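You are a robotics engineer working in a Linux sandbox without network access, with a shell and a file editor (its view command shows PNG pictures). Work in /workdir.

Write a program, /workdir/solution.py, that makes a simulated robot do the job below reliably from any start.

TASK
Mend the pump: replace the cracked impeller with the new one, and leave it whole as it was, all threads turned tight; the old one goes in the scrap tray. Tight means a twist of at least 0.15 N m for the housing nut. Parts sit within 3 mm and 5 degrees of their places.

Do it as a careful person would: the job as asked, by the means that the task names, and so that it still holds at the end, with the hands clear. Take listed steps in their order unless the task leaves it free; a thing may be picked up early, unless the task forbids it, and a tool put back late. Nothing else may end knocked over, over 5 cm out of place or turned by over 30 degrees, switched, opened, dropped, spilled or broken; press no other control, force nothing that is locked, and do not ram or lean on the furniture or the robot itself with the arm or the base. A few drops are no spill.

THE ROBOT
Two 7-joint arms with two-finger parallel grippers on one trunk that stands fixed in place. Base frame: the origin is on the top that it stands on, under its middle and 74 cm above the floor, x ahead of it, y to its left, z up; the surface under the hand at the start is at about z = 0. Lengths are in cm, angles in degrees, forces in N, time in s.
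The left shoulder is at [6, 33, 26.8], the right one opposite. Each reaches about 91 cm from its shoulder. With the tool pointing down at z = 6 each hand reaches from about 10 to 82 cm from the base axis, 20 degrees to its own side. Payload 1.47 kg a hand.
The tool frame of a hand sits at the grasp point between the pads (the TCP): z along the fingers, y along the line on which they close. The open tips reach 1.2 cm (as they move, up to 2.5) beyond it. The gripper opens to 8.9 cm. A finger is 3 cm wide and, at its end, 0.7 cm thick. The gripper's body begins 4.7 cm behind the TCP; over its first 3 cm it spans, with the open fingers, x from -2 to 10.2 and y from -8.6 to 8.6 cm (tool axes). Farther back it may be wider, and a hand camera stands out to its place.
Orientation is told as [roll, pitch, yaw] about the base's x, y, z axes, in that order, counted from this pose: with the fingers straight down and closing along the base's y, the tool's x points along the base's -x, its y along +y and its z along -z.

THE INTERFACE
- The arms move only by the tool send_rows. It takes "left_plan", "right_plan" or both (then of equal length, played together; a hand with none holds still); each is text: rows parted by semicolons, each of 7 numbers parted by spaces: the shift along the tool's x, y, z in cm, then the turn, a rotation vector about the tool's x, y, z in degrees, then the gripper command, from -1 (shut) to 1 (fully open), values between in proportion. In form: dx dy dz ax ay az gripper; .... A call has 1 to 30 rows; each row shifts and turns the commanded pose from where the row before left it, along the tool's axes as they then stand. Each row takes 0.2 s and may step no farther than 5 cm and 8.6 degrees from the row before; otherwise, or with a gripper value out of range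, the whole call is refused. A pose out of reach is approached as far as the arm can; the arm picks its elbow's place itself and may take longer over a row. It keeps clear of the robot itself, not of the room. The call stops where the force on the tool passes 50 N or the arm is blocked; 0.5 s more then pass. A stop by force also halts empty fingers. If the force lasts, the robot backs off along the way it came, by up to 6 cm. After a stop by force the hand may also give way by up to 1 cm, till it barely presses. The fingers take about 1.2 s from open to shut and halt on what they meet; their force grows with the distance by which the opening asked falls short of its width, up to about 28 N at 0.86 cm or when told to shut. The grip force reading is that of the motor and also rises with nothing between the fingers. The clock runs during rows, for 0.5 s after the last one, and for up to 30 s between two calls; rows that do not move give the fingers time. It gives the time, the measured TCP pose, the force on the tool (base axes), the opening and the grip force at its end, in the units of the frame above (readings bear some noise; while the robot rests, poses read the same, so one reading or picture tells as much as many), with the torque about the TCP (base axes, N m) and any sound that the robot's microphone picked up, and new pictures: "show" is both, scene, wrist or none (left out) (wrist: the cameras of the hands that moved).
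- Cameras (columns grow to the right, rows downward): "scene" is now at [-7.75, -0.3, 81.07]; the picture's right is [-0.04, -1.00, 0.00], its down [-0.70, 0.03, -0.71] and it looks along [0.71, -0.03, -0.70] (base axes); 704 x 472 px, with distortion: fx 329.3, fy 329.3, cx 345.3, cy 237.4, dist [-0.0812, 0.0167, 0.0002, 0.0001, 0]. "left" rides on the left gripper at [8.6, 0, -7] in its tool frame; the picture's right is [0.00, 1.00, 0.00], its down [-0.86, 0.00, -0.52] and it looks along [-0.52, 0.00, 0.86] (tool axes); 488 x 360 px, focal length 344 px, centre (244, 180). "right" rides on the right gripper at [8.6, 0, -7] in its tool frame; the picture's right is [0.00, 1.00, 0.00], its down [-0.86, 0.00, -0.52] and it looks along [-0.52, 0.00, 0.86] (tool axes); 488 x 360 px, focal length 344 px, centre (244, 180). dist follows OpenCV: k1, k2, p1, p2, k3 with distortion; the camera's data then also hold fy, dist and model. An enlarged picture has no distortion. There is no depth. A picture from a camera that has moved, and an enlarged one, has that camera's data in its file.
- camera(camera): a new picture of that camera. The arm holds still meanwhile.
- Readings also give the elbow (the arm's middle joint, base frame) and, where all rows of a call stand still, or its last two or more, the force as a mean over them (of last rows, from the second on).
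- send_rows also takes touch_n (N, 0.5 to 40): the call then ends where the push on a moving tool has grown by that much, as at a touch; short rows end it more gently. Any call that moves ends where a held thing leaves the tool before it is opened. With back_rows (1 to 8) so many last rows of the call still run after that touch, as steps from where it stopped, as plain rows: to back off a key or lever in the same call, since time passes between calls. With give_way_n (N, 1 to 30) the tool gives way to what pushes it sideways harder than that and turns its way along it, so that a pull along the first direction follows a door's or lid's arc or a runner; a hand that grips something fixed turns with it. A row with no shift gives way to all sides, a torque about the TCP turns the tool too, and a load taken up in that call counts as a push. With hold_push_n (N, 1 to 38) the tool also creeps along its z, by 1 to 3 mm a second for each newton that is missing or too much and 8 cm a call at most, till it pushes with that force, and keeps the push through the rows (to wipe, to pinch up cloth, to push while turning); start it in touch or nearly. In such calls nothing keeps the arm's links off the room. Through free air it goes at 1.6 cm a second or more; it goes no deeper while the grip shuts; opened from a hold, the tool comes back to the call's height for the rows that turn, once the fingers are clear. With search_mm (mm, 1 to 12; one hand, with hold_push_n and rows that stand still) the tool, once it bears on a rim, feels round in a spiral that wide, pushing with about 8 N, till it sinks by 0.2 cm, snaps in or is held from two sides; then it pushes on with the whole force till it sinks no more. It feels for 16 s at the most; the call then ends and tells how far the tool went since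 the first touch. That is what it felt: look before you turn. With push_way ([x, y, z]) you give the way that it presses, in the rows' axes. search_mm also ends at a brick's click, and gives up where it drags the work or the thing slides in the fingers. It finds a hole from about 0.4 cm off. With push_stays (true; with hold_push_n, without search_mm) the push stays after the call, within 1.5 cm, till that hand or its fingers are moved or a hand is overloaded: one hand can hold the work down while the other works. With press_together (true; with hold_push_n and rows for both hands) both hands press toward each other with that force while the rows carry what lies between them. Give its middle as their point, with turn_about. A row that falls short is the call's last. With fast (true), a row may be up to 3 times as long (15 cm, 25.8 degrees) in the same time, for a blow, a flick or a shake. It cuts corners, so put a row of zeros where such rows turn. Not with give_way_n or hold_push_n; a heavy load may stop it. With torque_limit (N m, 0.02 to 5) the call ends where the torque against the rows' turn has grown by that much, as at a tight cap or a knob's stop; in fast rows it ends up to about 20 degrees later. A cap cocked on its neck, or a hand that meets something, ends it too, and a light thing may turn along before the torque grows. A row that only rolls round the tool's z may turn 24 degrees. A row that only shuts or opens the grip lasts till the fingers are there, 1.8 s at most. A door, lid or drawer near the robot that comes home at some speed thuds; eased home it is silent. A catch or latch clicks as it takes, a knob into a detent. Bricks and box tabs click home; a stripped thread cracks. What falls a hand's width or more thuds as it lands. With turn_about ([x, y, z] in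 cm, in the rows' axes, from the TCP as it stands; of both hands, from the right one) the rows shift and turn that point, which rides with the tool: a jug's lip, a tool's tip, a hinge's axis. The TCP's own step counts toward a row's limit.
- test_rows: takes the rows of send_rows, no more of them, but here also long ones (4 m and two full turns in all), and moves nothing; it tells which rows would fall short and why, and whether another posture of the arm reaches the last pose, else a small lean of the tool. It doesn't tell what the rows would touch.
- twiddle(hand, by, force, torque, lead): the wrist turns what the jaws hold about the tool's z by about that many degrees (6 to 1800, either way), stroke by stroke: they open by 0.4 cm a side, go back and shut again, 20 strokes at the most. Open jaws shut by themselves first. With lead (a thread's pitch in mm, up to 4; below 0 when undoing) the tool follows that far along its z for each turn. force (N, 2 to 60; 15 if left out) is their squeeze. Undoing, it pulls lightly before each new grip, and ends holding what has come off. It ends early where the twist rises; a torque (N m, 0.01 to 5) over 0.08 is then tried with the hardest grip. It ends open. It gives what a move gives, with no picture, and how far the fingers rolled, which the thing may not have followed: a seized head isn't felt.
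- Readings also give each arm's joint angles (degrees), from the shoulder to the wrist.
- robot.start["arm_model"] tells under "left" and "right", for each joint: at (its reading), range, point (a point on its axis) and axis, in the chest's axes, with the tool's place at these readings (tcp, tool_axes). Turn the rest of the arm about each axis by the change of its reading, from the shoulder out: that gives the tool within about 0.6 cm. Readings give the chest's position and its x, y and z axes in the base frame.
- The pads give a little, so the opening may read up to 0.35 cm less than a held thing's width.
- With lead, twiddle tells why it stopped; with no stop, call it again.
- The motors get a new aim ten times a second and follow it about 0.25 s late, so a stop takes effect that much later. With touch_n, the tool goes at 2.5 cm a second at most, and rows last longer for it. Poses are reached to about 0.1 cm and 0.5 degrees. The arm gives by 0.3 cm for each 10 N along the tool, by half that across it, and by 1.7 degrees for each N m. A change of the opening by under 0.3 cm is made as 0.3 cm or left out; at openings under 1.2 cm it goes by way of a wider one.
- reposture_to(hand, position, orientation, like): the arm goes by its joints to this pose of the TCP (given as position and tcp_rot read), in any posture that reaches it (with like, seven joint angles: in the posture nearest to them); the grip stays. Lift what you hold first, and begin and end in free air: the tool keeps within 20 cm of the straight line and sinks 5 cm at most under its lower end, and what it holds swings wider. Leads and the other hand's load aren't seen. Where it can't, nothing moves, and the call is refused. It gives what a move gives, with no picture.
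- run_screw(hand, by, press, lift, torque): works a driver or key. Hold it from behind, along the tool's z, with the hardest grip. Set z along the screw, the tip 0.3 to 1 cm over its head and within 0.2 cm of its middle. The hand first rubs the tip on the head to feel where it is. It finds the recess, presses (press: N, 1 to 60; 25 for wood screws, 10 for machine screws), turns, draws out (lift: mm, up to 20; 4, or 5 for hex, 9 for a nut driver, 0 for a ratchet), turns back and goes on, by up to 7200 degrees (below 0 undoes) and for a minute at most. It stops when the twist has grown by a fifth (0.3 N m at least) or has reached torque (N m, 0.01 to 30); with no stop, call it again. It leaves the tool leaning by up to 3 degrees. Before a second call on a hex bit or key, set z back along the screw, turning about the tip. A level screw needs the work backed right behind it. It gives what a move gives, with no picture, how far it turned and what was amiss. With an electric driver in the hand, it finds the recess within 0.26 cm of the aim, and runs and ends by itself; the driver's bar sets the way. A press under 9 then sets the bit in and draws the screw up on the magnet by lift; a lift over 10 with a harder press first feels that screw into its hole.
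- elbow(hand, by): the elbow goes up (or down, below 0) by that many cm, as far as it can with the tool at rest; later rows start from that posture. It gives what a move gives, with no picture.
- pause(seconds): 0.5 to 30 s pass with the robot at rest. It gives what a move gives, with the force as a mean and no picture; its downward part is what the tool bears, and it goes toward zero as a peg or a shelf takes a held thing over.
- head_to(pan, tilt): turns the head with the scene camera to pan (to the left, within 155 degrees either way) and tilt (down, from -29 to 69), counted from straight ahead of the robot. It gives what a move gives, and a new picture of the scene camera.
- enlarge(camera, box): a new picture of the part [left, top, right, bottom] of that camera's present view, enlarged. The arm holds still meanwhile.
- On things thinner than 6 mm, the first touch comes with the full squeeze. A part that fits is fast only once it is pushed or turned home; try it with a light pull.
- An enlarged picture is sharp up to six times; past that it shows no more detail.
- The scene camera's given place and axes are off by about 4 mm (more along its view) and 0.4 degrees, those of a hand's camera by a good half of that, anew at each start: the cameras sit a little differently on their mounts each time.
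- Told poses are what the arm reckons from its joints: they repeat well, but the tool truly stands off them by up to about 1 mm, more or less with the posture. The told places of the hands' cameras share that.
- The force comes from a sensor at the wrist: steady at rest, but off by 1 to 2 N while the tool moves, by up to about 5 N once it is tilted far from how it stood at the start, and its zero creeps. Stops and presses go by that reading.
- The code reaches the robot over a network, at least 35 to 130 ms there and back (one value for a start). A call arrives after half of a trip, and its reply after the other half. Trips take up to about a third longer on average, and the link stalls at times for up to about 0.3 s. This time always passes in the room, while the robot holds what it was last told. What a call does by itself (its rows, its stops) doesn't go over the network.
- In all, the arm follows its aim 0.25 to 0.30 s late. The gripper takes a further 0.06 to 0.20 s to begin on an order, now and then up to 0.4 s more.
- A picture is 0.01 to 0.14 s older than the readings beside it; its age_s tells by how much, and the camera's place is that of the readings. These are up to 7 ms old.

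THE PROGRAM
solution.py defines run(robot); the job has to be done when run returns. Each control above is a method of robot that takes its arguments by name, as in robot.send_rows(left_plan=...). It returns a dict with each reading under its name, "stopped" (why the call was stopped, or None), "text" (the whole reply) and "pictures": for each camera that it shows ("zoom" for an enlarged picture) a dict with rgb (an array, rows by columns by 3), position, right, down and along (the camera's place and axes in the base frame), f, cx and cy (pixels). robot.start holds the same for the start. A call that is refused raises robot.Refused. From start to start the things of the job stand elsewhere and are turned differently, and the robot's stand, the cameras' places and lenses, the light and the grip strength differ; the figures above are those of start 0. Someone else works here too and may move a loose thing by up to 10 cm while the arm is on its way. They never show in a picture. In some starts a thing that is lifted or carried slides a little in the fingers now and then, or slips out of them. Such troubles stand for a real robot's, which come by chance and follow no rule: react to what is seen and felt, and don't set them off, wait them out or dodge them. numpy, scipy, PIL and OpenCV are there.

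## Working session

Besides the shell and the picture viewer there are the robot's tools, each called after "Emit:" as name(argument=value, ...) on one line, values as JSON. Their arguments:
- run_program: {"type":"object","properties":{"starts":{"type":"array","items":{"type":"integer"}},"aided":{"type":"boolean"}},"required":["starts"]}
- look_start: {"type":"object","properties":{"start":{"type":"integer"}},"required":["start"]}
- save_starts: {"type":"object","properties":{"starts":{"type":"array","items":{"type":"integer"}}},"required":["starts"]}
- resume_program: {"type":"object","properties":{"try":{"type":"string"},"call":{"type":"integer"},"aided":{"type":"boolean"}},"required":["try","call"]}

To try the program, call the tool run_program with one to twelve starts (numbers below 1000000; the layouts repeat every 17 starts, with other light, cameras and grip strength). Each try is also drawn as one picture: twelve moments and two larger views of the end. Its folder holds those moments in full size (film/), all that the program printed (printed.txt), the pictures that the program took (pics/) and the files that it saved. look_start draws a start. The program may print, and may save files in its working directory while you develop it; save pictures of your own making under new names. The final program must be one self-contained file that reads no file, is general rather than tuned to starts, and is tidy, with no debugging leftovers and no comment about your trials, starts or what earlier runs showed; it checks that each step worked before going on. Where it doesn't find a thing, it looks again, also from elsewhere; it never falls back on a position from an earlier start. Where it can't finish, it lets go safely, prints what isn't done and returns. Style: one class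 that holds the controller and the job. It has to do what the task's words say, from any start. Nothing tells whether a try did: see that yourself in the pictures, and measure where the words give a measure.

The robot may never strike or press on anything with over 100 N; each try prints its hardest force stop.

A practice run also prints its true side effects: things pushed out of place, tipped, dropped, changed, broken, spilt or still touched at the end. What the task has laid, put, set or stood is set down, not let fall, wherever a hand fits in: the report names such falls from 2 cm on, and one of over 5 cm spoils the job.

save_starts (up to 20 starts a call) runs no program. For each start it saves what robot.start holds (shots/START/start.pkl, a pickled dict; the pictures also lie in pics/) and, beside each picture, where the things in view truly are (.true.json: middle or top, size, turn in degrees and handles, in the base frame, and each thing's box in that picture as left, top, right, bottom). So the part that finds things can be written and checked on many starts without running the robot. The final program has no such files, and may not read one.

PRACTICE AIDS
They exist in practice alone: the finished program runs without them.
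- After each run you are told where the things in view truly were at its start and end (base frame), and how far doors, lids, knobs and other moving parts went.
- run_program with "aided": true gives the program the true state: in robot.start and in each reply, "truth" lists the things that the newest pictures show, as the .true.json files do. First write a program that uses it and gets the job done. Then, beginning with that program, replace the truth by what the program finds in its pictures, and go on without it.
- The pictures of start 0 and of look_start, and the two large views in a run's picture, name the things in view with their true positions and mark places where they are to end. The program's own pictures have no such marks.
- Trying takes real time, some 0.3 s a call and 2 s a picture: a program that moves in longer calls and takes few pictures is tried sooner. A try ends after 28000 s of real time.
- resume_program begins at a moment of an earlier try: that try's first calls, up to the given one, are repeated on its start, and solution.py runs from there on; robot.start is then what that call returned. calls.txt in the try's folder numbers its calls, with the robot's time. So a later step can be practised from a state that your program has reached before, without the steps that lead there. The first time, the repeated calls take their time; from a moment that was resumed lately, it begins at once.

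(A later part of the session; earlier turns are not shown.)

```bash
cd /workdir && sed -n '/== step 6/,/== step 7/p' runs/051_start318/log.txt | grep -v '^   test\|> choose' | cut -c1-215 | head -190
```

```text
== step 6 fit the new impeller call 323 clock 511.9
> put_on new impeller 2.5 2.25
> pick_up new impeller
> find new impeller
> inspect new impeller 3
    goal [ 26.03  10.95  15.9  -90.     0.     0.  ] cost 0.001
   326 send 515.5 r [26.03, 10.96, 19.95] [0.0, 0.1, -90.1] F [0.5, 0.5, 0.2] Tz -0.01 w 8.85 j7 -21.3   
   327 send 518.0 r [26.01, 10.9, 15.88] [-0.2, 0.1, -90.0] F [0.6, -0.1, 0.1] Tz 0.0 w 8.85 j7 -19.2  {'touch_n': 12} 
    match 28 new impeller r 3 [26.73 11.65  0.86  7.05 -0.51 -0.19] q 0.99 moved [ 0.7   0.71 -0.04] 0.1s n 1
    goal [ 26.72  11.68   3.51 -82.95  -0.51  -0.19] cost 0.101
   331 send 522.0 r [26.7, 11.74, 9.05] [0.2, -0.5, -82.9] F [0.6, -0.2, -0.1] Tz -0.01 w 5.96 j7 -19.1  {'touch_n': 12} 
    match 29 new impeller r 1 [26.67 11.65  0.92  7.1  -0.4  -0.12] q 1.00 moved [-0.06 -0.    0.06] 0.1s n 1
   334 send 523.8 r [26.63, 11.63, 7.54] [0.1, -0.5, -82.9] F [0.6, -0.1, -0.2] Tz 0.0 w 5.96 j7 -18.0  {'touch_n': 12} 
   335 send 525.8 r [26.72, 11.72, 3.86] [0.1, -0.5, -82.9] F [0.5, -0.3, 0.1] Tz -0.01 w 5.96 j7 -14.9  {'touch_n': 6} 
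   336 send 526.6 r [26.72, 11.71, 3.51] [0.1, -0.5, -82.9] F [0.6, -0.1, 0.1] Tz -0.01 w 5.96 j7 -14.7  {'touch_n': 6} 
   337 send 528.3 r [26.7, 11.72, 3.55] [0.1, -0.4, -82.9] F [0.6, -0.5, 0.4] Tz 0.0 w 4.96 j7 -14.7   
   338 send 529.5 r [26.7, 11.67, 6.53] [0.1, -0.5, -82.9] F [0.7, -0.2, -0.4] Tz -0.01 w 4.96 j7 -17.2 foot -3.60  
> see_held
    match 30 new impeller r 0.8 [26.74 11.6   3.92  6.96  0.1  -0.2 ] q 1.00 moved [0.03 0.   0.02] 0.2s n 3
    grasp [ 0.07  0.03 -2.61 89.81 -0.   -0.  ]
    goal [  31.49   -5.49   10.15 -178.78    0.      0.  ] cost 0.0
> see_pump -178.777
   342 send 534.6 r [28.49, -5.47, 22.04] [0.3, 0.0, -179.0] F [0.6, -0.3, -0.4] Tz 0.0 w 4.96 j7 35.7 foot 11.93  
    match 31 pump r 2 [31.48 -5.55  0.9   1.16  0.    0.  ] q 0.77 moved [-0.02 -0.07  0.  ] 0.3s n 1
> see_held
    match 32 new impeller r 0.8 [ 28.45  -5.53  19.4  -88.96  -0.46  -0.92] q 0.98 moved [ 0.03 -0.02 -0.04] 0.2s n 3
    grasp [ 0.06  0.04 -2.64 89.93 -0.   -0.  ]
   346 send 536.5 r [31.51, -5.44, 20.05] [-0.2, 0.0, -178.9] F [0.7, -0.3, -0.1] Tz -0.01 w 4.96 j7 34.7 foot 9.91  
   347 send 539.3 r [31.53, -5.49, 15.12] [-0.2, -0.1, -178.8] F [0.5, -0.2, -0.4] Tz -0.01 w 4.96 j7 36.1 foot 4.98 {'touch_n': 12} 
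> see_held
    match 33 new impeller r 0.8 [ 31.5   -5.49  12.51 -88.97   0.33  -0.61] q 0.98 moved [0.03 0.03 0.02] 0.2s n 3
    grasp [ 0.05  0.01 -2.62 89.81 -0.    0.  ]
   350 send 541.2 r [31.54, -5.53, 13.43] [-0.3, -0.1, -178.8] F [0.7, 0.0, -0.5] Tz 0.0 w 4.96 j7 36.9 foot 3.31 {'touch_n': 12} 
> see_held
    match 34 new impeller r 0.8 [ 31.48  -5.56  10.81 -88.88   0.16  -0.68] q 0.99 moved [ 0.   -0.03  0.  ] 0.2s n 3
    grasp [ 0.08  0.04 -2.63 89.82 -0.    0.  ]
   353 send 542.8 r [31.51, -5.5, 12.67] [0.2, 0.0, -178.8] F [0.8, -0.2, -0.6] Tz -0.01 w 4.96 j7 38.2 foot 2.54 {'touch_n': 12} 
   354 send 544.9 r [31.53, -5.51, 12.12] [0.2, 0.0, -178.8] F [1.1, -0.4, 0.2] Tz 0.0 w 4.96 j7 38.6 foot 1.99 {'touch_n': 4} ['stopped in row 8 (right hand): TOUCH']
   355 send 545.9 r [31.54, -5.5, 12.11] [0.2, 0.0, -178.7] F [-0.6, -1.9, 4.8] Tz 0.02 w 4.96 j7 38.6 foot 1.98  
   356 send 546.9 r [31.55, -5.49, 12.1] [0.1, -0.1, -178.6] F [-3.7, -2.6, 11.7] Tz 0.03 w 4.96 j7 38.3 foot 1.97  
   357 send 547.9 r [31.56, -5.49, 12.09] [0.1, -0.1, -178.6] F [-5.7, -4.7, 17.1] Tz 0.04 w 4.96 j7 38.3 foot 1.96  
   358 send 548.9 r [31.57, -5.48, 12.08] [0.1, 0.0, -178.7] F [-5.0, -5.6, 20.7] Tz 0.03 w 4.96 j7 38.5 foot 1.95  
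   359 send 549.9 r [31.61, -5.44, 11.99] [-0.1, 0.5, -178.7] F [-3.9, -5.5, 23.1] Tz 0.01 w 4.96 j7 38.5 foot 1.86  
   360 send 550.8 r [31.66, -5.43, 11.94] [-0.2, 0.8, -178.6] F [-2.8, -4.4, 27.6] Tz 0.02 w 4.96 j7 38.5 foot 1.81  
   361 send 551.8 r [31.78, -5.44, 11.8] [-0.5, 0.9, -178.6] F [-1.4, -2.4, 28.4] Tz 0.0 w 4.96 j7 38.4 foot 1.67  
   362 send 552.8 r [31.73, -5.37, 11.2] [-0.5, 1.1, -178.6] F [1.7, 3.0, 18.4] Tz -0.02 w 4.96 j7 39.1 foot 1.07  
   363 send 553.8 r [31.73, -5.36, 11.2] [-0.3, 1.0, -178.6] F [-0.5, -1.2, 26.5] Tz 0.01 w 4.96 j7 39.3 foot 1.07  
   364 send 554.8 r [31.74, -5.36, 11.19] [-0.4, 1.1, -178.5] F [-2.6, -1.2, 31.0] Tz 0.0 w 4.96 j7 39.2 foot 1.06  
   365 send 555.8 r [31.75, -5.36, 11.18] [-0.3, 1.2, -178.5] F [-4.6, -2.9, 35.9] Tz 0.0 w 4.96 j7 39.5 foot 1.05  
   366 send 556.8 r [31.77, -5.34, 11.03] [-0.2, 1.5, -178.6] F [-3.7, -3.9, 38.1] Tz 0.03 w 4.96 j7 40.0 foot 0.90  
   367 send 558.9 r [31.9, -5.33, 11.08] [-0.2, 1.9, -178.2] F [0.8, -0.6, -0.1] Tz -0.01 w 4.96 j7 39.9 foot 0.95  
> let_go 6.4
   368 send 560.1 r [31.79, -5.34, 10.94] [-0.2, 1.9, -178.1] F [0.8, -0.1, -0.1] Tz -0.01 w 6.36 j7 40.0   
   369 send 561.3 r [31.64, -5.3, 15.53] [-0.1, 2.0, -178.2] F [1.0, -0.1, -0.4] Tz -0.01 w 6.36 j7 36.8   
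> press_home new impeller
   371 send 562.6 r [31.55, -5.52, 14.63] [0.1, 0.4, -178.2] F [0.6, 0.0, -0.3] Tz 0.0 w 6.36 j7 36.5  {'touch_n': 12} 
   372 send 564.4 r [31.55, -5.53, 14.63] [0.1, 0.5, -178.2] F [0.6, -0.6, -0.1] Tz 0.0 w 0.39 j7 36.6   
   373 send 565.6 r [31.55, -5.5, 14.63] [0.1, 0.4, -178.2] F [0.5, -0.2, 0.3] Tz 0.0 w 0.39 j7 36.6  {'touch_n': 4} ['stopped in row 3 (right hand): TOUCH']
   374 send 566.6 r [31.55, -5.49, 14.62] [0.1, 0.4, -178.2] F [-1.1, -1.2, 4.4] Tz 0.01 w 0.39 j7 36.6   
   375 send 567.6 r [31.54, -5.45, 14.6] [0.0, 0.6, -178.1] F [-1.9, -1.1, 10.0] Tz 0.02 w 0.39 j7 36.5   
   376 send 568.6 r [31.54, -5.38, 14.59] [0.0, 0.6, -178.1] F [-3.6, -1.9, 14.2] Tz 0.03 w 0.39 j7 36.6   
   377 send 569.6 r [31.55, -5.34, 14.58] [-0.1, 0.7, -178.1] F [-2.9, -1.4, 17.6] Tz 0.04 w 0.39 j7 36.6   
   378 send 570.5 r [31.57, -5.31, 14.6] [-0.2, 0.8, -178.1] F [-6.0, -2.6, 24.4] Tz 0.01 w 0.39 j7 36.6   
   379 send 571.5 r [31.58, -5.3, 14.59] [-0.2, 0.9, -178.1] F [-5.0, -3.5, 27.9] Tz 0.02 w 0.39 j7 36.6   
   380 send 572.5 r [31.58, -5.28, 14.59] [-0.3, 1.0, -178.1] F [-4.7, -4.4, 31.3] Tz 0.03 w 0.39 j7 36.7   
   381 send 573.5 r [31.59, -5.28, 14.59] [-0.5, 1.3, -178.1] F [-3.4, -4.0, 35.4] Tz 0.02 w 0.39 j7 36.6   
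   382 send 574.5 r [31.61, -5.26, 14.58] [-0.6, 1.4, -178.1] F [-5.5, -3.9, 39.7] Tz 0.01 w 0.39 j7 36.5   
   383 send 576.1 r [31.41, -5.57, 14.77] [0.1, -0.1, -178.7] F [0.8, -0.1, -0.6] Tz 0.0 w 0.39 j7 36.7   
> check_seated new impeller
    goal [  31.48   -5.55   10.15 -118.84    0.      0.  ] cost 0.0
> see_pump -118.843
   386 send 579.5 r [29.96, -8.18, 22.08] [-0.1, -0.3, -118.9] F [0.7, -0.4, 0.1] Tz -0.01 w 8.88 j7 -24.0   
    match 35 pump r 2 [31.44 -5.47  0.9   1.21  0.    0.  ] q 0.86 moved [-0.04  0.08  0.  ] 0.2s n 1
   389 send 580.8 r [31.46, -5.44, 20.04] [-0.1, -0.1, -119.0] F [0.9, -0.2, -0.3] Tz -0.01 w 8.88 j7 -20.8   
   390 send 583.8 r [31.42, -5.44, 14.69] [-0.1, 0.0, -118.9] F [0.7, -0.1, 0.3] Tz 0.01 w 8.88 j7 -19.8  {'touch_n': 12} 
> see_fitted new impeller
    match 36 new impeller r 0.6 [31.35 -5.9   8.96 -5.94  0.48 -1.56] q 0.39 moved [-0.09 -0.43  1.46] 1.2s n 4
    -> see_fitted None
    goal [  31.44   -5.47   10.15 -178.79    0.      0.  ] cost 0.0
> see_pump -178.788
   394 send 588.1 r [28.44, -5.63, 22.07] [-0.1, 0.2, -178.9] F [0.5, -0.2, -0.1] Tz 0.0 w 8.88 j7 36.1   
    match 37 pump r 2 [31.54 -5.51  0.9   1.11  0.    0.  ] q 0.77 moved [ 0.1  -0.03  0.  ] 0.2s n 1
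   397 send 589.4 r [31.53, -5.46, 20.01] [-0.2, -0.2, -178.7] F [0.7, -0.2, 0.2] Tz -0.01 w 8.88 j7 35.4   
   398 send 592.4 r [31.5, -5.49, 14.65] [-0.2, -0.1, -178.6] F [0.9, -0.1, 0.1] Tz 0.0 w 8.88 j7 36.9  {'touch_n': 12} 
> see_fitted new impeller
    match 38 new impeller r 0.6 [31.86 -6.05  7.78  9.45 -0.28  8.39] q 0.47 moved [ 0.33 -0.54  0.28] 0.9s n 4
    -> see_fitted None
    goal [31.54 -5.51 10.15  1.11  0.    0.  ] cost 0.036
> see_pump 1.106
   402 send 599.5 r [34.53, -5.48, 21.96] [0.0, 0.2, 1.0] F [0.6, -0.3, -0.1] Tz -0.01 w 6.41 j7 -139.2   
    match 39 pump r 2 [31.41 -5.49  0.9   1.5   0.    0.  ] q 0.75 moved [-0.13  0.02  0.  ] 0.2s n 1
   405 send 600.8 r [31.46, -5.43, 19.98] [0.1, -0.4, 0.7] F [1.0, -0.2, 0.0] Tz 0.0 w 6.41 j7 -136.4   
   406 send 603.6 r [31.4, -5.46, 15.08] [0.1, -0.2, 0.9] F [0.9, -0.3, 0.2] Tz 0.0 w 6.41 j7 -136.1  {'touch_n': 12} 
> see_fitted new impeller
    match 40 new impeller r 0.6 [31.36 -5.01  8.2  10.82  4.31 -0.87] q 0.47 moved [-0.05  0.48  0.7 ] 0.8s n 4
    -> see_fitted None
   409 send 606.2 r [31.45, -5.49, 13.14] [0.1, -0.2, 0.9] F [1.4, -0.3, 0.3] Tz 0.0 w 6.41 j7 -135.9  {'touch_n': 12} 
   410 send 607.8 r [31.34, -5.5, 10.43] [-0.2, 0.2, 1.2] F [1.0, -0.4, -0.1] Tz -0.01 w 6.41 j7 -135.4  {'touch_n': 6} 
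   411 send 608.8 r [31.35, -5.48, 10.11] [-0.2, 0.2, 1.2] F [0.9, -0.3, -0.2] Tz -0.01 w 6.41 j7 -135.3  {'touch_n': 6} 
   412 send 610.9 r [31.44, -5.61, 10.18] [-0.4, 0.2, 1.5] F [1.5, -2.6, 0.8] Tz -0.01 w 5.32 j7 -135.5   
   413 send 611.9 r [31.43, -5.51, 10.17] [-0.4, 0.2, 1.5] F [1.0, -0.2, -0.1] Tz -0.01 w 5.96 j7 -135.4   
   414 send 612.9 r [31.38, -5.45, 15.16] [-0.4, 0.1, 1.4] F [1.2, -0.3, 0.0] Tz 0.0 w 5.96 j7 -136.3   
PRINT To fit the new impeller: the new impeller was missed by the fingers.
> put_on new impeller 2.5 2.25
> pick_up new impeller
> find new impeller
    goal [  31.41   -5.49   10.15 -178.5     0.      0.  ] cost 0.0
> see_pump -178.503
   418 send 619.2 r [28.46, -5.53, 21.86] [0.1, -0.1, -178.2] F [1.1, -0.3, 0.1] Tz -0.01 w 5.96 j7 32.0   
    match 41 pump r 2 [31.51 -5.53  0.9   1.08  0.    0.  ] q 0.70 moved [ 0.1  -0.04  0.  ] 0.2s n 1
> see_fitted new impeller
    match 42 new impeller r 0.6 [32.34 -5.75  8.98  2.79  0.82 -4.83] q 0.49 moved [ 0.83 -0.22  1.48] 1.3s n 4
    -> see_fitted None
> inspect new impeller 3
    goal [  31.41   -5.49   22.5  -240.      0.      0.  ] cost 0.0
   423 send 624.5 r [31.38, -5.51, 22.4] [0.1, 0.0, 120.2] F [1.1, -0.4, -0.1] Tz 0.0 w 8.85 j7 86.2   
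    match 43 new impeller r 3 [32.81 -5.63  7.19  1.06 -5.19 -1.53] q 0.47 moved [ 1.4  -0.14 -0.31] 0.2s n 1
    match 44 new impeller r 3 [ 31.5   -5.53   8.98 138.19  12.56  41.2 ] q 0.97 moved [ 1.4  -2.34  8.08] 9.3s n 175
    goal [  33.08   -6.2    10.99 -218.39   18.09   34.7 ] cost 6.039
   427 send 638.3 r [39.47, -9.58, 20.09] [8.8, -38.0, 138.5] F [1.3, -0.3, 1.2] Tz 0.04 w 5.96 j7 54.4   
   428 send 642.4 r [36.12, -7.8, 15.31] [8.7, -38.0, 138.6] F [1.2, -0.3, 1.4] Tz 0.04 w 5.96 j7 53.1  {'touch_n': 12} 
    match 45 new impeller r 1 [ 31.36  -5.5    9.09 138.45  13.04  42.21] q 0.99 moved [-0.14  0.03  0.11] 0.1s n 1
   431 send 644.2 r [35.2, -7.35, 14.16] [8.7, -38.1, 138.6] F [1.3, -0.3, 1.1] Tz 0.04 w 5.96 j7 52.8  {'touch_n': 12} 
   432 send 646.2 r [33.09, -6.23, 11.4] [9.1, -38.4, 138.4] F [1.2, -0.2, 1.1] Tz 0.05 w 5.96 j7 52.8  {'touch_n': 6} 
   433 send 647.2 r [32.97, -6.17, 11.12] [9.1, -38.4, 138.4] F [1.1, -0.3, 1.4] Tz 0.03 w 5.96 j7 52.8  {'touch_n': 6} 
   434 send 648.9 r [33.11, -6.05, 11.19] [9.0, -38.8, 138.8] F [3.5, 2.9, 3.0] Tz 0.32 w 5.15 j7 52.5   
   435 send 650.1 r [32.91, -6.2, 14.1] [8.9, -38.6, 138.3] F [1.2, -0.5, 0.9] Tz 0.01 w 5.15 j7 52.6 foot 4.46  
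> see_held
    match 46 new impeller r 0.8 [ 31.22  -5.52  12.1  138.07  11.93  41.62] q 1.00 moved [-0.13 -0.14  0.15] 0.4s n 3
    grasp [  0.09   0.2   -2.69 353.77   8.41  -1.66]
> set_down
> see_held
    match 47 new impeller r 0.8 [ 31.23  -5.51  12.11 138.1   11.93  41.59] q 0.99 moved [0.01 0.02 0.01] 0.2s n 3
    grasp [  0.1    0.19  -2.69 353.8    8.39  -1.63]
    goal [ 25.95   8.72   4.01 -53.33   5.35   3.42] cost 0.66
   440 send 657.6 r [26.61, 7.77, 20.18] [0.3, 6.4, -53.2] F [1.0, -0.4, -0.3] Tz 0.0 w 5.15 j7 -74.3 foot 10.00  
   441 send 662.6 r [25.95, 8.72, 9.62] [0.3, 6.6, -53.2] F [1.0, -0.4, -0.1] Tz 0.0 w 5.15 j7 -57.9 foot -0.56 {'touch_n': 12} 
   442 send 665.2 r [25.96, 8.76, 5.07] [0.4, 6.6, -53.5] F [1.0, -0.4, 0.0] Tz -0.01 w 5.15 j7 -51.4 foot -5.11 {'touch_n': 2.5} 
   443 send 668.4 r [25.96, 8.68, 4.05] [0.4, 6.6, -53.5] F [0.9, -0.5, 0.1] Tz 0.0 w 5.15 j7 -50.2 foot -6.13 {'touch_n': 2} ['stopped in row 13 (right hand): TOUCH']
> let_go 6.6
   444 send 669.6 r [25.96, 8.68, 4.05] [0.4, 6.6, -53.5] F [0.9, -0.6, 0.5] Tz 0.0 w 6.61 j7 -50.2   
   445 send 671.0 r [26.28, 8.34, 8.52] [0.4, 6.5, -53.5] F [0.5, -0.2, 0.3] Tz -0.01 w 6.61 j7 -56.7   
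> pick_up new impeller
> find new impeller
> inspect new impeller 3
    goal [  26.      9.     16.33 -120.      0.      0.  ] cost 0.0
   448 send 674.5 r [25.99, 9.18, 20.01] [0.3, 0.0, -120.2] F [0.0, -0.7, 0.7] Tz -0.01 w 8.88 j7 7.5   
   449 send 676.9 r [26.0, 9.11, 16.31] [0.3, 0.0, -120.1] F [0.8, -0.3, 0.1] Tz -0.01 w 8.88 j7 11.8  {'touch_n': 12} 
    match 48 new impeller r 3 [ 26.02   8.87   0.82 300.75  -0.4    0.09] q 0.99 moved [ 0.02 -0.13 -0.51] 0.1s n 1
> draw_out new impeller
    goal [  26.02    8.89    3.47 -194.25   -0.4     0.09] cost 0.041
   453 send 680.0 r [26.09, 9.04, 19.99] [0.3, 0.0, 165.5] F [0.6, -0.5, 0.1] Tz 0.0 w 5.99 j7 80.9   
   454 send 685.2 r [26.07, 8.91, 8.97] [0.7, 0.0, 165.8] F [0.8, -0.4, 0.2] Tz -0.01 w 5.99 j7 94.9  {'touch_n': 12} 
    match 49 new impeller r 1 [ 25.88   9.     0.87 300.72   0.07  -0.33] q 1.00 moved [-0.14  0.13  0.05] 0.1s n 1
   457 send 687.0 r [25.88, 9.16, 7.52] [0.3, -0.3, 165.7] F [0.7, -0.6, 0.1] Tz 0.0 w 5.99 j7 96.7  {'touch_n': 12} 
   458 send 689.0 r [25.84, 8.95, 3.74] [0.2, 0.1, 165.8] F [0.8, -0.4, 0.2] Tz 0.0 w 5.99 j7 101.2  {'touch_n': 6} 
   459 send 690.0 r [25.86, 8.95, 3.52] [0.2, 0.1, 165.8] F [0.8, -0.4, 0.1] Tz 0.0 w 5.99 j7 101.5  {'touch_n': 6} 
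   460 send 691.7 r [25.92, 8.98, 3.56] [0.5, 0.3, 165.8] F [0.5, -1.1, 1.3] Tz -0.01 w 4.96 j7 102.4   
   461 send 692.9 r [25.81, 8.96, 6.52] [0.6, 0.4, 165.8] F [0.8, -0.5, -0.3] Tz -0.02 w 4.96 j7 98.8 foot -3.67  
> see_held
    match 50 new impeller r 0.8 [ 25.73   8.93   3.9  300.76   0.1   -0.35] q 0.98 moved [-0.04 -0.02  0.07] 0.2s n 3
    grasp [  0.08   0.04  -2.62 495.23  -0.     0.  ]
    goal [  31.51   -5.53   10.15 -178.92    0.      0.  ] cost 0.0
> see_pump -178.924
   465 send 696.8 r [28.48, -5.64, 22.04] [-0.2, 0.2, -179.0] F [0.9, -0.5, -0.2] Tz -0.01 w 4.96 j7 32.5 foot 11.92  
    match 51 pump r 2 [31.52 -5.6   0.9   0.62  0.    0.  ] q 0.76 moved [ 0.01 -0.07  0.  ] 0.3s n 1
> see_held
    match 52 new impeller r 0.8 [ 28.41  -5.67  19.42 316.14   0.9   -0.34] q 0.98 moved [-0.    0.   -0.01] 0.2s n 3
    grasp [  0.09   0.05  -2.62 495.36  -0.    -0.  ]
   469 send 698.7 r [31.57, -5.55, 19.98] [0.2, -0.2, -179.6] F [0.9, -0.2, -0.3] Tz -0.01 w 4.96 j7 33.3 foot 9.86  
   470 send 701.6 r [31.55, -5.53, 15.12] [0.1, -0.2, -179.6] F [0.8, -0.6, -0.1] Tz -0.01 w 4.96 j7 35.0 foot 5.00 {'touch_n': 12} 
> see_held
    match 53 new impeller r 0.8 [ 31.45  -5.58  12.5  315.48   0.63   0.06] q 0.99 moved [-0.    0.01 -0.  ] 0.2s n 3
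    grasp [  0.09   0.06  -2.62 495.31   0.     0.  ]
   473 send 703.5 r [31.66, -5.56, 13.44] [0.1, 0.3, -179.5] F [0.9, -0.5, -0.1] Tz -0.01 w 4.96 j7 36.2 foot 3.32 {'touch_n': 12} 
> see_held
    match 54 new impeller r 0.8 [ 31.57  -5.55  10.81 315.46   0.8   -0.39] q 0.98 moved [-0.02  0.08 -0.01] 0.2s n 3
    grasp [  0.1    0.01  -2.63 495.25  -0.     0.  ]
   476 send 705.1 r [31.65, -5.6, 12.59] [0.1, -0.2, 180.0] F [0.9, -0.5, -0.1] Tz -0.01 w 4.96 j7 37.1 foot 2.46 {'touch_n': 12} 
   477 send 707.2 r [31.57, -5.64, 12.09] [0.1, -0.2, 180.0] F [0.9, -0.5, 0.5] Tz 0.0 w 4.96 j7 37.4 foot 1.96 {'touch_n': 4} ['stopped in row 8 (right hand): TOUCH']
   478 send 708.2 r [31.62, -5.59, 12.09] [0.2, -0.3, 180.0] F [-1.0, -2.2, 5.4] Tz 0.0 w 4.96 j7 37.6 foot 1.96  
   479 send 709.2 r [31.64, -5.57, 12.08] [0.2, -0.2, 179.9] F [-1.6, -4.1, 12.1] Tz 0.01 w 4.96 j7 37.8 foot 1.95  
   480 send 710.2 r [31.66, -5.55, 12.08] [0.1, -0.2, -180.0] F [-3.3, -3.5, 16.2] Tz 0.0 w 4.96 j7 37.7 foot 1.95  
   481 send 711.2 r [31.71, -5.55, 12.02] [-0.1, -0.1, -179.9] F [-3.7, -3.6, 22.0] Tz 0.01 w 4.96 j7 37.4 foot 1.89  
   482 send 712.2 r [31.76, -5.54, 11.98] [-0.3, 0.1, -180.0] F [-3.8, -5.5, 25.9] Tz 0.02 w 4.96 j7 37.3 foot 1.85  
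   483 send 713.2 r [31.84, -5.52, 11.9] [-0.5, 0.2, -180.0] F [-3.0, -3.8, 28.1] Tz 0.01 w 4.96 j7 37.2 foot 1.77  
   484 send 714.2 r [31.89, -5.5, 11.76] [-0.7, 0.5, 180.0] F [0.2, -1.7, 29.0] Tz 0.0 w 4.96 j7 37.3 foot 1.63  
   485 send 715.2 r [31.85, -5.42, 11.09] [-0.6, 0.5, 179.9] F [3.2, 2.3, 18.0] Tz -0.02 w 4.96 j7 38.3 foot 0.96  
   486 send 716.1 r [31.85, -5.41, 11.08] [-0.5, 0.4, -180.0] F [-1.5, -1.9, 25.9] Tz 0.0 w 4.96 j7 38.4 foot 0.95  
   487 send 717.1 r [31.86, -5.41, 11.08] [-0.6, 0.4, -180.0] F [-1.8, -1.5, 30.1] Tz 0.0 w 4.96 j7 38.3 foot 0.95  
```

```bash
cd /workdir && cp -r src /tmp/src_v11; for d in runs/051_start3{12,13,14,15,16,17,18,19,20,21,22} runs/039*; do echo $d $(sed -n '/== step 6/,/== step 7/p' $d/log.txt | awk '/touch_n.: 4}/ && /foot/{p=1} /let_go 6.4/{if(p)printf " || "; p=0} p' | sed -E 's/.* ([lr]) \[.*F \[([^]]*)\].*foot ([-0-9.]+).*/\3(\2)/' | sed -E 's/, /,/g' | tr '\n' ' ' | cut -c1-330); done; sed -n '/== step 6/,/== step 7/p' runs/051_start318/log.txt | grep -n "PRINT\|match.* pump\|see_fitted [0-9N-]"| cut -c1-150
```

```text
runs/051_start312 1.72(-0.7,-0.7,0.6) 1.69(-1.0,0.5,3.6) 1.65(-1.6,1.8,6.3) 1.56(-1.7,1.2,8.0) 1.42(-2.1,2.1,9.8) 1.25(-1.3,1.9,10.9) 1.05(-1.7,3.0,12.3) 0.83(-1.9,1.6,11.8) 0.56(-0.7,0.7,11.8) 0.40(-0.6,0.3,11.8) 0.15(-0.7,0.6,11.8) 0.15(-0.7,-0.8,0.8) ||
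runs/051_start313 1.84(-0.9,1.1,-1.3) 1.84(-1.5,-1.1,2.8) 1.72(-2.7,-3.2,8.5) 1.62(-1.5,-1.6,9.3) 1.50(-2.0,-3.4,12.8) 1.39(-0.7,-4.3,15.1) 1.28(-1.6,-3.2,17.4) 0.98(-1.3,-3.1,17.6) 0.83(-0.3,-0.9,17.0) 0.56(-0.8,-1.0,17.0) 0.33(-0.6,-0.6,17.0) 0.09(-0.9,-0.9,17.2) 0.10(0.8,3.4,-5.6) ||
runs/051_start314 1.95(-0.2,-0.3,0.3) 1.94(-1.4,-1.0,3.0) 1.92(-3.0,-1.9,5.9) 1.91(-2.9,-2.4,8.4) 1.91(-5.4,-3.9,12.9) 1.89(-4.3,-2.9,14.7) 1.84(-5.9,-4.0,17.5) 1.28(0.2,0.2,10.5) 1.28(-2.4,-1.4,14.9) 1.20(-3.2,-1.9,17.1) 1.15(-5.5,-3.1,20.5) 0.89(-2.5,-0.9,19.1) 0.60(-0.3,-0.2,16.7) 0.42(-0.4,-0.5,17.2) 0.20(-0.3,-0.5,17.3) 0.05(-1.7,-1.5,20.1)
runs/051_start315 1.81(0.0,0.2,0.6) 1.80(-2.1,-1.5,6.0) 1.68(-3.5,-0.9,8.5) 1.58(-2.6,-1.6,11.0) 1.44(-3.7,-3.0,14.0) 1.31(-3.2,-2.5,16.1) 1.23(-3.8,-3.2,19.2) 1.02(-2.3,-2.9,19.3) 0.78(-2.4,-1.5,18.5) 0.51(-0.7,-0.8,17.9) 0.27(-1.0,-0.5,17.8) 0.03(-1.3,-0.8,19.2) 0.05(0.9,3.7,-2.6) ||
runs/051_start316 1.79(-0.2,0.3,0.9) 1.73(-1.2,1.5,3.6) 1.69(-1.4,0.7,5.2) 1.55(-1.9,2.0,7.4) 1.42(-2.3,2.6,8.7) 1.27(-1.3,2.7,10.1) 1.13(-1.7,2.3,10.9) 0.88(-1.5,2.2,11.1) 0.70(-1.9,1.0,11.2) 0.46(-0.3,-0.5,10.8) 0.21(-1.3,0.2,10.8) -0.01(-0.4,0.0,12.1) -0.00(-1.5,-1.1,-2.4) ||
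runs/051_start317 1.88(0.9,-1.2,-0.5) 1.87(-0.6,-2.0,2.7) 1.85(-1.8,-2.9,5.7) 1.66(-2.3,-2.9,7.2) 1.61(-2.0,-3.1,8.8) 1.54(-2.3,-2.5,10.5) 1.38(-1.7,-2.6,11.1) 1.24(-1.2,-1.8,12.4) 1.19(-2.8,-2.6,15.5) 0.87(-1.7,-1.8,13.9) 0.68(-1.0,-1.3,13.5) 0.41(-0.3,-0.2,13.1) 0.15(0.0,-0.2,13.5) 0.15(0.5,-2.4,-1.4) ||
runs/051_start318 1.99(1.1,-0.4,0.2) 1.98(-0.6,-1.9,4.8) 1.97(-3.7,-2.6,11.7) 1.96(-5.7,-4.7,17.1) 1.95(-5.0,-5.6,20.7) 1.86(-3.9,-5.5,23.1) 1.81(-2.8,-4.4,27.6) 1.67(-1.4,-2.4,28.4) 1.07(1.7,3.0,18.4) 1.07(-0.5,-1.2,26.5) 1.06(-2.6,-1.2,31.0) 1.05(-4.6,-2.9,35.9) 0.90(-3.7,-3.9,38.1) 0.95(0.8,-0.6,-0.1) 1.96(0.9,-0.5,0.5) 1.96(-1.0,-2.2,5.4) 1.9
runs/051_start319 1.82(-0.3,0.3,0.3) 1.79(-1.0,1.9,3.9) 1.69(-1.8,3.3,6.6) 1.54(-2.2,2.6,8.2) 1.40(-2.7,3.5,10.4) 1.26(-1.7,2.4,12.8) 0.98(-1.3,2.2,12.1) 0.75(-1.3,2.5,12.1) 0.46(-1.0,0.9,11.9) 0.33(0.5,0.4,12.4) 0.06(0.7,0.7,11.9) 0.04(0.4,0.3,0.6) ||
runs/051_start320 1.74(0.2,-0.9,0.1) 1.73(0.8,1.1,4.3) 1.67(-1.2,2.7,7.6) 1.56(-1.5,1.8,8.7) 1.41(-0.1,2.4,10.8) 1.29(-1.1,3.9,13.2) 1.08(-0.6,1.7,12.8) 0.85(-0.8,2.3,13.1) 0.68(-1.0,1.1,12.7) 0.43(-0.8,1.0,12.9) 0.19(0.7,0.9,13.1) 0.05(0.2,1.7,15.4) 0.06(2.5,-1.6,-1.5) ||
runs/051_start321 1.85(-0.5,-0.4,0.0) 1.84(-1.9,-1.3,2.8) 1.76(-1.2,-1.2,5.6) 1.71(-2.5,-1.9,7.6) 1.64(-2.1,-2.1,9.7) 1.60(-3.6,-3.1,12.7) 1.48(-2.9,-1.4,13.9) 1.38(-4.7,-2.5,17.5) 1.32(-3.7,-2.1,18.7) 1.29(-3.5,-2.3,21.2) 0.98(-3.8,-2.1,20.9) 0.77(-1.4,-0.9,20.2) 0.49(-1.3,-1.2,20.1) 0.35(0.0,-0.7,19.9) 0.10(-0.8,0.2,20.2) 0.10(1.8,0.6,1.2) ||
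runs/051_start322 1.86(0.0,0.2,0.1) 1.84(-1.2,1.8,3.9) 1.66(-2.0,2.2,5.9) 1.58(-2.1,2.1,8.8) 1.46(-3.2,3.4,11.8) 1.32(-1.2,1.1,12.0) 1.22(-2.0,1.9,13.8) 1.09(-3.0,3.2,16.9) 0.77(-1.0,1.1,14.2) 0.62(-1.0,1.2,14.3) 0.34(-0.7,1.2,14.3) 0.11(-0.4,1.1,14.2) 0.12(1.2,-1.0,-2.4) ||
runs/039_start300 1.86(0.3,-0.5,-0.6) 1.85(1.3,-2.3,1.0) 1.81(-1.9,-2.3,5.4) 1.71(-1.2,-2.4,7.5) 1.58(-2.1,-1.6,9.4) 1.51(-3.2,-1.7,11.8) 1.48(-2.4,-2.0,14.0) 1.29(-2.6,-2.4,15.7) 1.02(-2.4,-1.2,15.7) 0.83(-0.8,-1.4,15.7) 0.61(-0.6,-1.1,16.0) 0.31(0.0,-0.2,15.8) 0.13(-0.9,-1.1,16.0) 0.13(2.4,-2.1,-0.7) ||
runs/039_start301 1.93(-0.6,-0.4,0.1) 1.92(-2.3,-1.8,4.8) 1.90(-4.2,-3.4,9.4) 1.64(-2.7,-1.3,7.6) 1.57(-3.3,-2.6,11.4) 1.47(-4.6,-1.8,14.9) 1.34(-3.1,-2.1,15.6) 1.29(-4.2,-3.6,19.4) 1.05(-2.6,-1.7,18.9) 0.82(-2.7,-1.6,18.9) 0.61(-1.4,-1.9,18.7) 0.41(-0.8,-1.8,19.1) 0.17(-1.1,0.1,18.7) 0.03(-2.2,-1.4,22.8) 0.05(2.2,2.1,-4.6) ||
runs/039_start302 1.81(-0.3,0.2,0.3) 1.78(-2.8,2.4,4.1) 1.72(-1.1,0.8,6.0) 1.57(-2.0,2.5,9.0) 1.47(-2.5,2.4,11.6) 1.32(-3.1,3.5,13.4) 1.29(-1.9,2.5,14.3) 1.04(-2.0,3.3,15.5) 0.77(-1.9,1.4,15.3) 0.55(-2.0,1.2,15.2) 0.31(-0.7,1.0,15.7) 0.08(-1.0,0.5,15.3) 0.08(-2.0,0.1,1.1) ||
runs/039_start303 1.86(-0.6,0.1,-1.1) 1.84(-1.5,2.0,2.9) 1.74(-1.5,1.4,5.2) 1.67(-2.3,2.8,7.6) 1.58(-3.1,4.4,10.8) 1.47(-2.3,3.0,12.5) 1.39(-3.0,2.9,15.5) 1.27(-1.5,2.9,16.2) 1.09(-2.0,3.7,18.3) 0.90(-2.0,1.9,17.4) 0.64(-2.4,2.8,19.0) 0.44(-0.8,0.6,17.2) 0.18(-0.7,1.8,17.5) 0.03(-0.6,0.5,19.0) 0.05(1.0,-2.9,-4.2) ||
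runs/039_start304 1.82(-0.7,0.0,0.6) 1.81(-2.0,-0.7,3.4) 1.68(-0.7,-0.5,4.2) 1.66(-2.4,-1.7,7.4) 1.57(-4.0,-2.5,9.7) 1.42(-2.0,-1.0,10.6) 1.37(-3.0,-1.8,12.5) 1.19(-2.6,-1.5,13.3) 1.14(-2.3,-1.0,14.7) 0.91(-2.9,-1.3,14.9) 0.70(-0.7,-0.6,14.8) 0.42(-0.5,-0.5,14.9) 0.20(-0.6,-0.2,14.5) 0.04(-1.3,-1.0,15.8) 0.05(1.1,0.9,-1.1) ||
runs/039_start305 1.89(-0.7,0.7,0.1) 1.88(-1.4,2.5,4.2) 1.76(-1.7,2.1,5.8) 1.65(-1.5,2.8,8.0) 1.57(-2.1,3.9,10.9) 1.39(-1.3,3.0,12.1) 1.35(-1.8,4.8,15.7) 1.17(-1.9,3.8,16.2) 0.98(0.0,0.9,15.2) 0.77(-0.3,0.8,15.7) 0.53(-0.6,0.8,15.5) 0.27(-0.7,0.9,15.7) 0.06(-0.7,1.3,17.0) 0.07(0.0,-3.3,-2.8) ||
runs/039_start306 1.80(0.4,-0.5,-0.4) 1.79(-0.9,-2.5,3.1) 1.76(-2.6,-2.1,5.7) 1.68(-1.7,-1.7,7.5) 1.63(-3.1,-2.3,9.9) 1.50(-2.0,-1.7,11.2) 1.32(-2.8,-1.9,13.3) 1.29(-3.8,-2.3,15.2) 1.08(-1.7,-1.4,15.8) 0.88(-1.8,-0.7,15.8) 0.64(-0.3,-0.2,15.6) 0.39(-0.5,-0.2,15.5) 0.18(-0.3,-0.2,15.7) 0.00(-0.3,-0.1,15.9) 0.02(2.9,-1.6,-3.3) ||
runs/039_start307 1.82(-0.4,0.7,0.9) 1.81(-1.8,0.1,3.7) 1.79(-2.9,0.1,6.3) 1.67(-1.5,0.3,8.7) 1.61(-2.0,1.1,11.2) 1.50(-0.9,0.2,12.7) 1.43(-1.9,0.1,15.0) 1.33(-2.3,1.1,17.2) 1.24(-4.1,-0.6,19.4) 1.09(-2.5,-0.2,20.3) 0.87(-2.4,1.0,20.3) 0.67(-1.0,0.1,20.2) 0.42(-0.8,0.2,20.1) 0.19(-1.0,-0.1,20.0) 0.04(-1.1,0.0,20.9) 0.06(5.5,3.6,-3.8) ||
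runs/039_start308 1.79(-0.3,0.2,1.4) 1.74(-1.5,-0.8,5.3) 1.62(-2.4,-2.8,8.7) 1.50(-3.4,-1.7,10.9) 1.35(-1.5,-2.1,11.6) 1.22(-1.9,-3.1,14.0) 1.01(-2.5,-1.6,14.0) 0.78(-0.8,-2.1,13.9) 0.54(-0.6,-2.2,14.2) 0.29(-0.9,-0.4,14.0) 0.08(-0.8,-0.6,14.2) 0.08(1.1,1.4,-1.4) ||
runs/039_start309 1.81(-0.1,-0.5,0.2) 1.80(-1.1,1.4,4.2) 1.73(-1.8,2.5,7.0) 1.68(-2.4,2.6,10.1) 1.58(-1.8,3.0,12.5) 1.50(-2.3,3.9,14.5) 1.40(-1.5,2.5,16.2) 1.34(-2.7,4.1,19.8) 1.15(-2.5,3.0,20.1) 0.91(-1.3,2.1,20.0) 0.77(-0.5,-0.2,19.7) 0.45(-0.8,1.8,19.9) 0.24(-1.1,1.0,20.2) 0.06(-1.0,1.1,20.1) 0.07(0.4,-1.6,-1.7) ||
runs/039_start310 1.90(0.8,-1.1,0.8) 1.88(-0.1,-2.2,4.0) 1.86(-1.3,-3.4,6.9) 1.70(-0.7,-2.0,7.6) 1.58(-1.4,-2.4,10.3) 1.49(-0.5,-3.1,12.8) 1.39(-0.3,-2.0,13.5) 1.31(-1.1,-2.7,16.0) 1.22(-2.2,-4.0,18.8) 0.95(-1.9,-2.5,17.9) 0.69(-1.4,-2.2,18.1) 0.34(-1.2,-1.8,17.7) 0.25(0.9,0.0,17.8) 0.04(-0.7,-0.6,18.6) 0.05(1.2,-1.0,1.1) ||
runs/039_start311 1.76(-0.2,0.0,0.7) 1.74(-1.6,1.4,4.4) 1.64(-2.6,2.8,7.5) 1.46(-3.0,1.5,8.7) 1.34(-1.6,2.0,10.3) 1.17(-2.0,2.7,12.2) 0.87(-2.2,1.3,12.1) 0.61(-2.3,1.2,12.1) 0.46(-0.6,1.5,11.9) 0.25(-0.6,1.6,11.9) 0.04(-0.8,0.4,12.9) 0.05(0.8,-1.7,-2.8) ||
27:    match 31 pump r 2 [31.48 -5.55  0.9   1.16  0.    0.  ] q 0.77 moved [-0.02 -0.07  0.  ] 0.3s n 1
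77:    match 35 pump r 2 [31.44 -5.47  0.9   1.21  0.    0.  ] q 0.86 moved [-0.04  0.08  0.  ] 0.2s n 1
82:    -> see_fitted None
87:    match 37 pump r 2 [31.54 -5.51  0.9   1.11  0.    0.  ] q 0.77 moved [ 0.1  -0.03  0.  ] 0.2s n 1
92:    -> see_fitted None
97:    match 39 pump r 2 [31.41 -5.49  0.9   1.5   0.    0.  ] q 0.75 moved [-0.13  0.02  0.  ] 0.2s n 1
102:    -> see_fitted None
109:PRINT To fit the new impeller: the new impeller was missed by the fingers.
117:    match 41 pump r 2 [31.51 -5.53  0.9   1.08  0.    0.  ] q 0.70 moved [ 0.1  -0.04  0.  ] 0.2s n 1
120:    -> see_fitted None
179:    match 51 pump r 2 [31.52 -5.6   0.9   0.62  0.    0.  ] q 0.76 moved [ 0.01 -0.07  0.  ] 0.3s n 1
227:    match 55 pump r 2 [31.54 -5.55  0.9   0.74  0.    0.  ] q 0.76 moved [0.03 0.05 0.  ] 0.2s n 1
232:    -> see_fitted None
237:    match 57 pump r 2 [31.48 -5.49  0.9   0.59  0.    0.  ] q 0.83 moved [-0.07  0.06  0.  ] 0.3s n 1
242:    -> see_fitted None
247:    match 59 pump r 2 [31.57 -5.58  0.9   0.63  0.    0.  ] q 0.77 moved [ 0.09 -0.09  0.  ] 0.2s n 1
252:    -> see_fitted None
269:PRINT To fit the new impeller: the new impeller did not sit home.
279:    match 62 pump r 2 [31.55 -5.58  0.9   0.64  0.    0.  ] q 0.77 moved [-0.01  0.    0.  ] 0.3s n 1
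317:    match 66 pump r 2 [31.51 -5.48  0.9   0.67  0.    0.  ] q 0.85 moved [-0.04  0.1   0.  ] 0.2s n 1
322:    -> see_fitted None
327:    match 68 pump r 2 [31.57 -5.56  0.9   0.83  0.    0.  ] q 0.72 moved [ 0.06 -0.08  0.  ] 0.2s n 1
332:    -> see_fitted None
337:    match 70 pump r 2 [31.6  -5.51  0.9   0.67  0.    0.  ] q 0.77 moved [0.03 0.04 0.  ] 0.2s n 1
342:    -> see_fitted None
358:PRINT To fit the new impeller: the new impeller did not sit home.
372:    match 73 pump r 2 [31.62 -5.47  0.9   0.83  0.    0.  ] q 0.75 moved [0.02 0.05 0.  ] 0.3s n 1
411:    match 77 pump r 2 [31.62 -5.46  0.9   0.87  0.    0.  ] q 0.72 moved [-0.    0.01  0.  ] 0.2s n 1
416:    -> see_fitted None
422:    match 79 pump r 2 [31.48 -5.43  0.9   1.19  0.    0.  ] q 0.80 moved [-0.14  0.03  0.  ] 0.3s n 1
427:    -> see_fitted None
432:    match 81 pump r 2 [31.64 -5.46  0.9   0.83  0.    0.  ] q 0.78 moved [ 0.17 -0.03  0.  ] 0.2s n 1
437:    -> see_fitted None
444:PRINT To fit the new impeller: the new impeller was missed by the fingers.
452:    match 83 pump r 2 [31.49 -5.46  0.9   1.04  0.    0.  ] q 0.74 moved [-0.16 -0.01  0.  ] 0.2s n 1
455:    -> see_fitted None
479:    match 89 pump r 2 [31.53 -5.44  0.9   0.89  0.    0.  ] q 0.78 moved [0.04 0.02 0.  ] 0.3s n 1
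529:    match 93 pump r 2 [31.59 -5.43  0.9   0.91  0.    0.  ] q 0.76 moved [0.05 0.01 0.  ] 0.2s n 1
534:    -> see_fitted -0.07091690628719823
```

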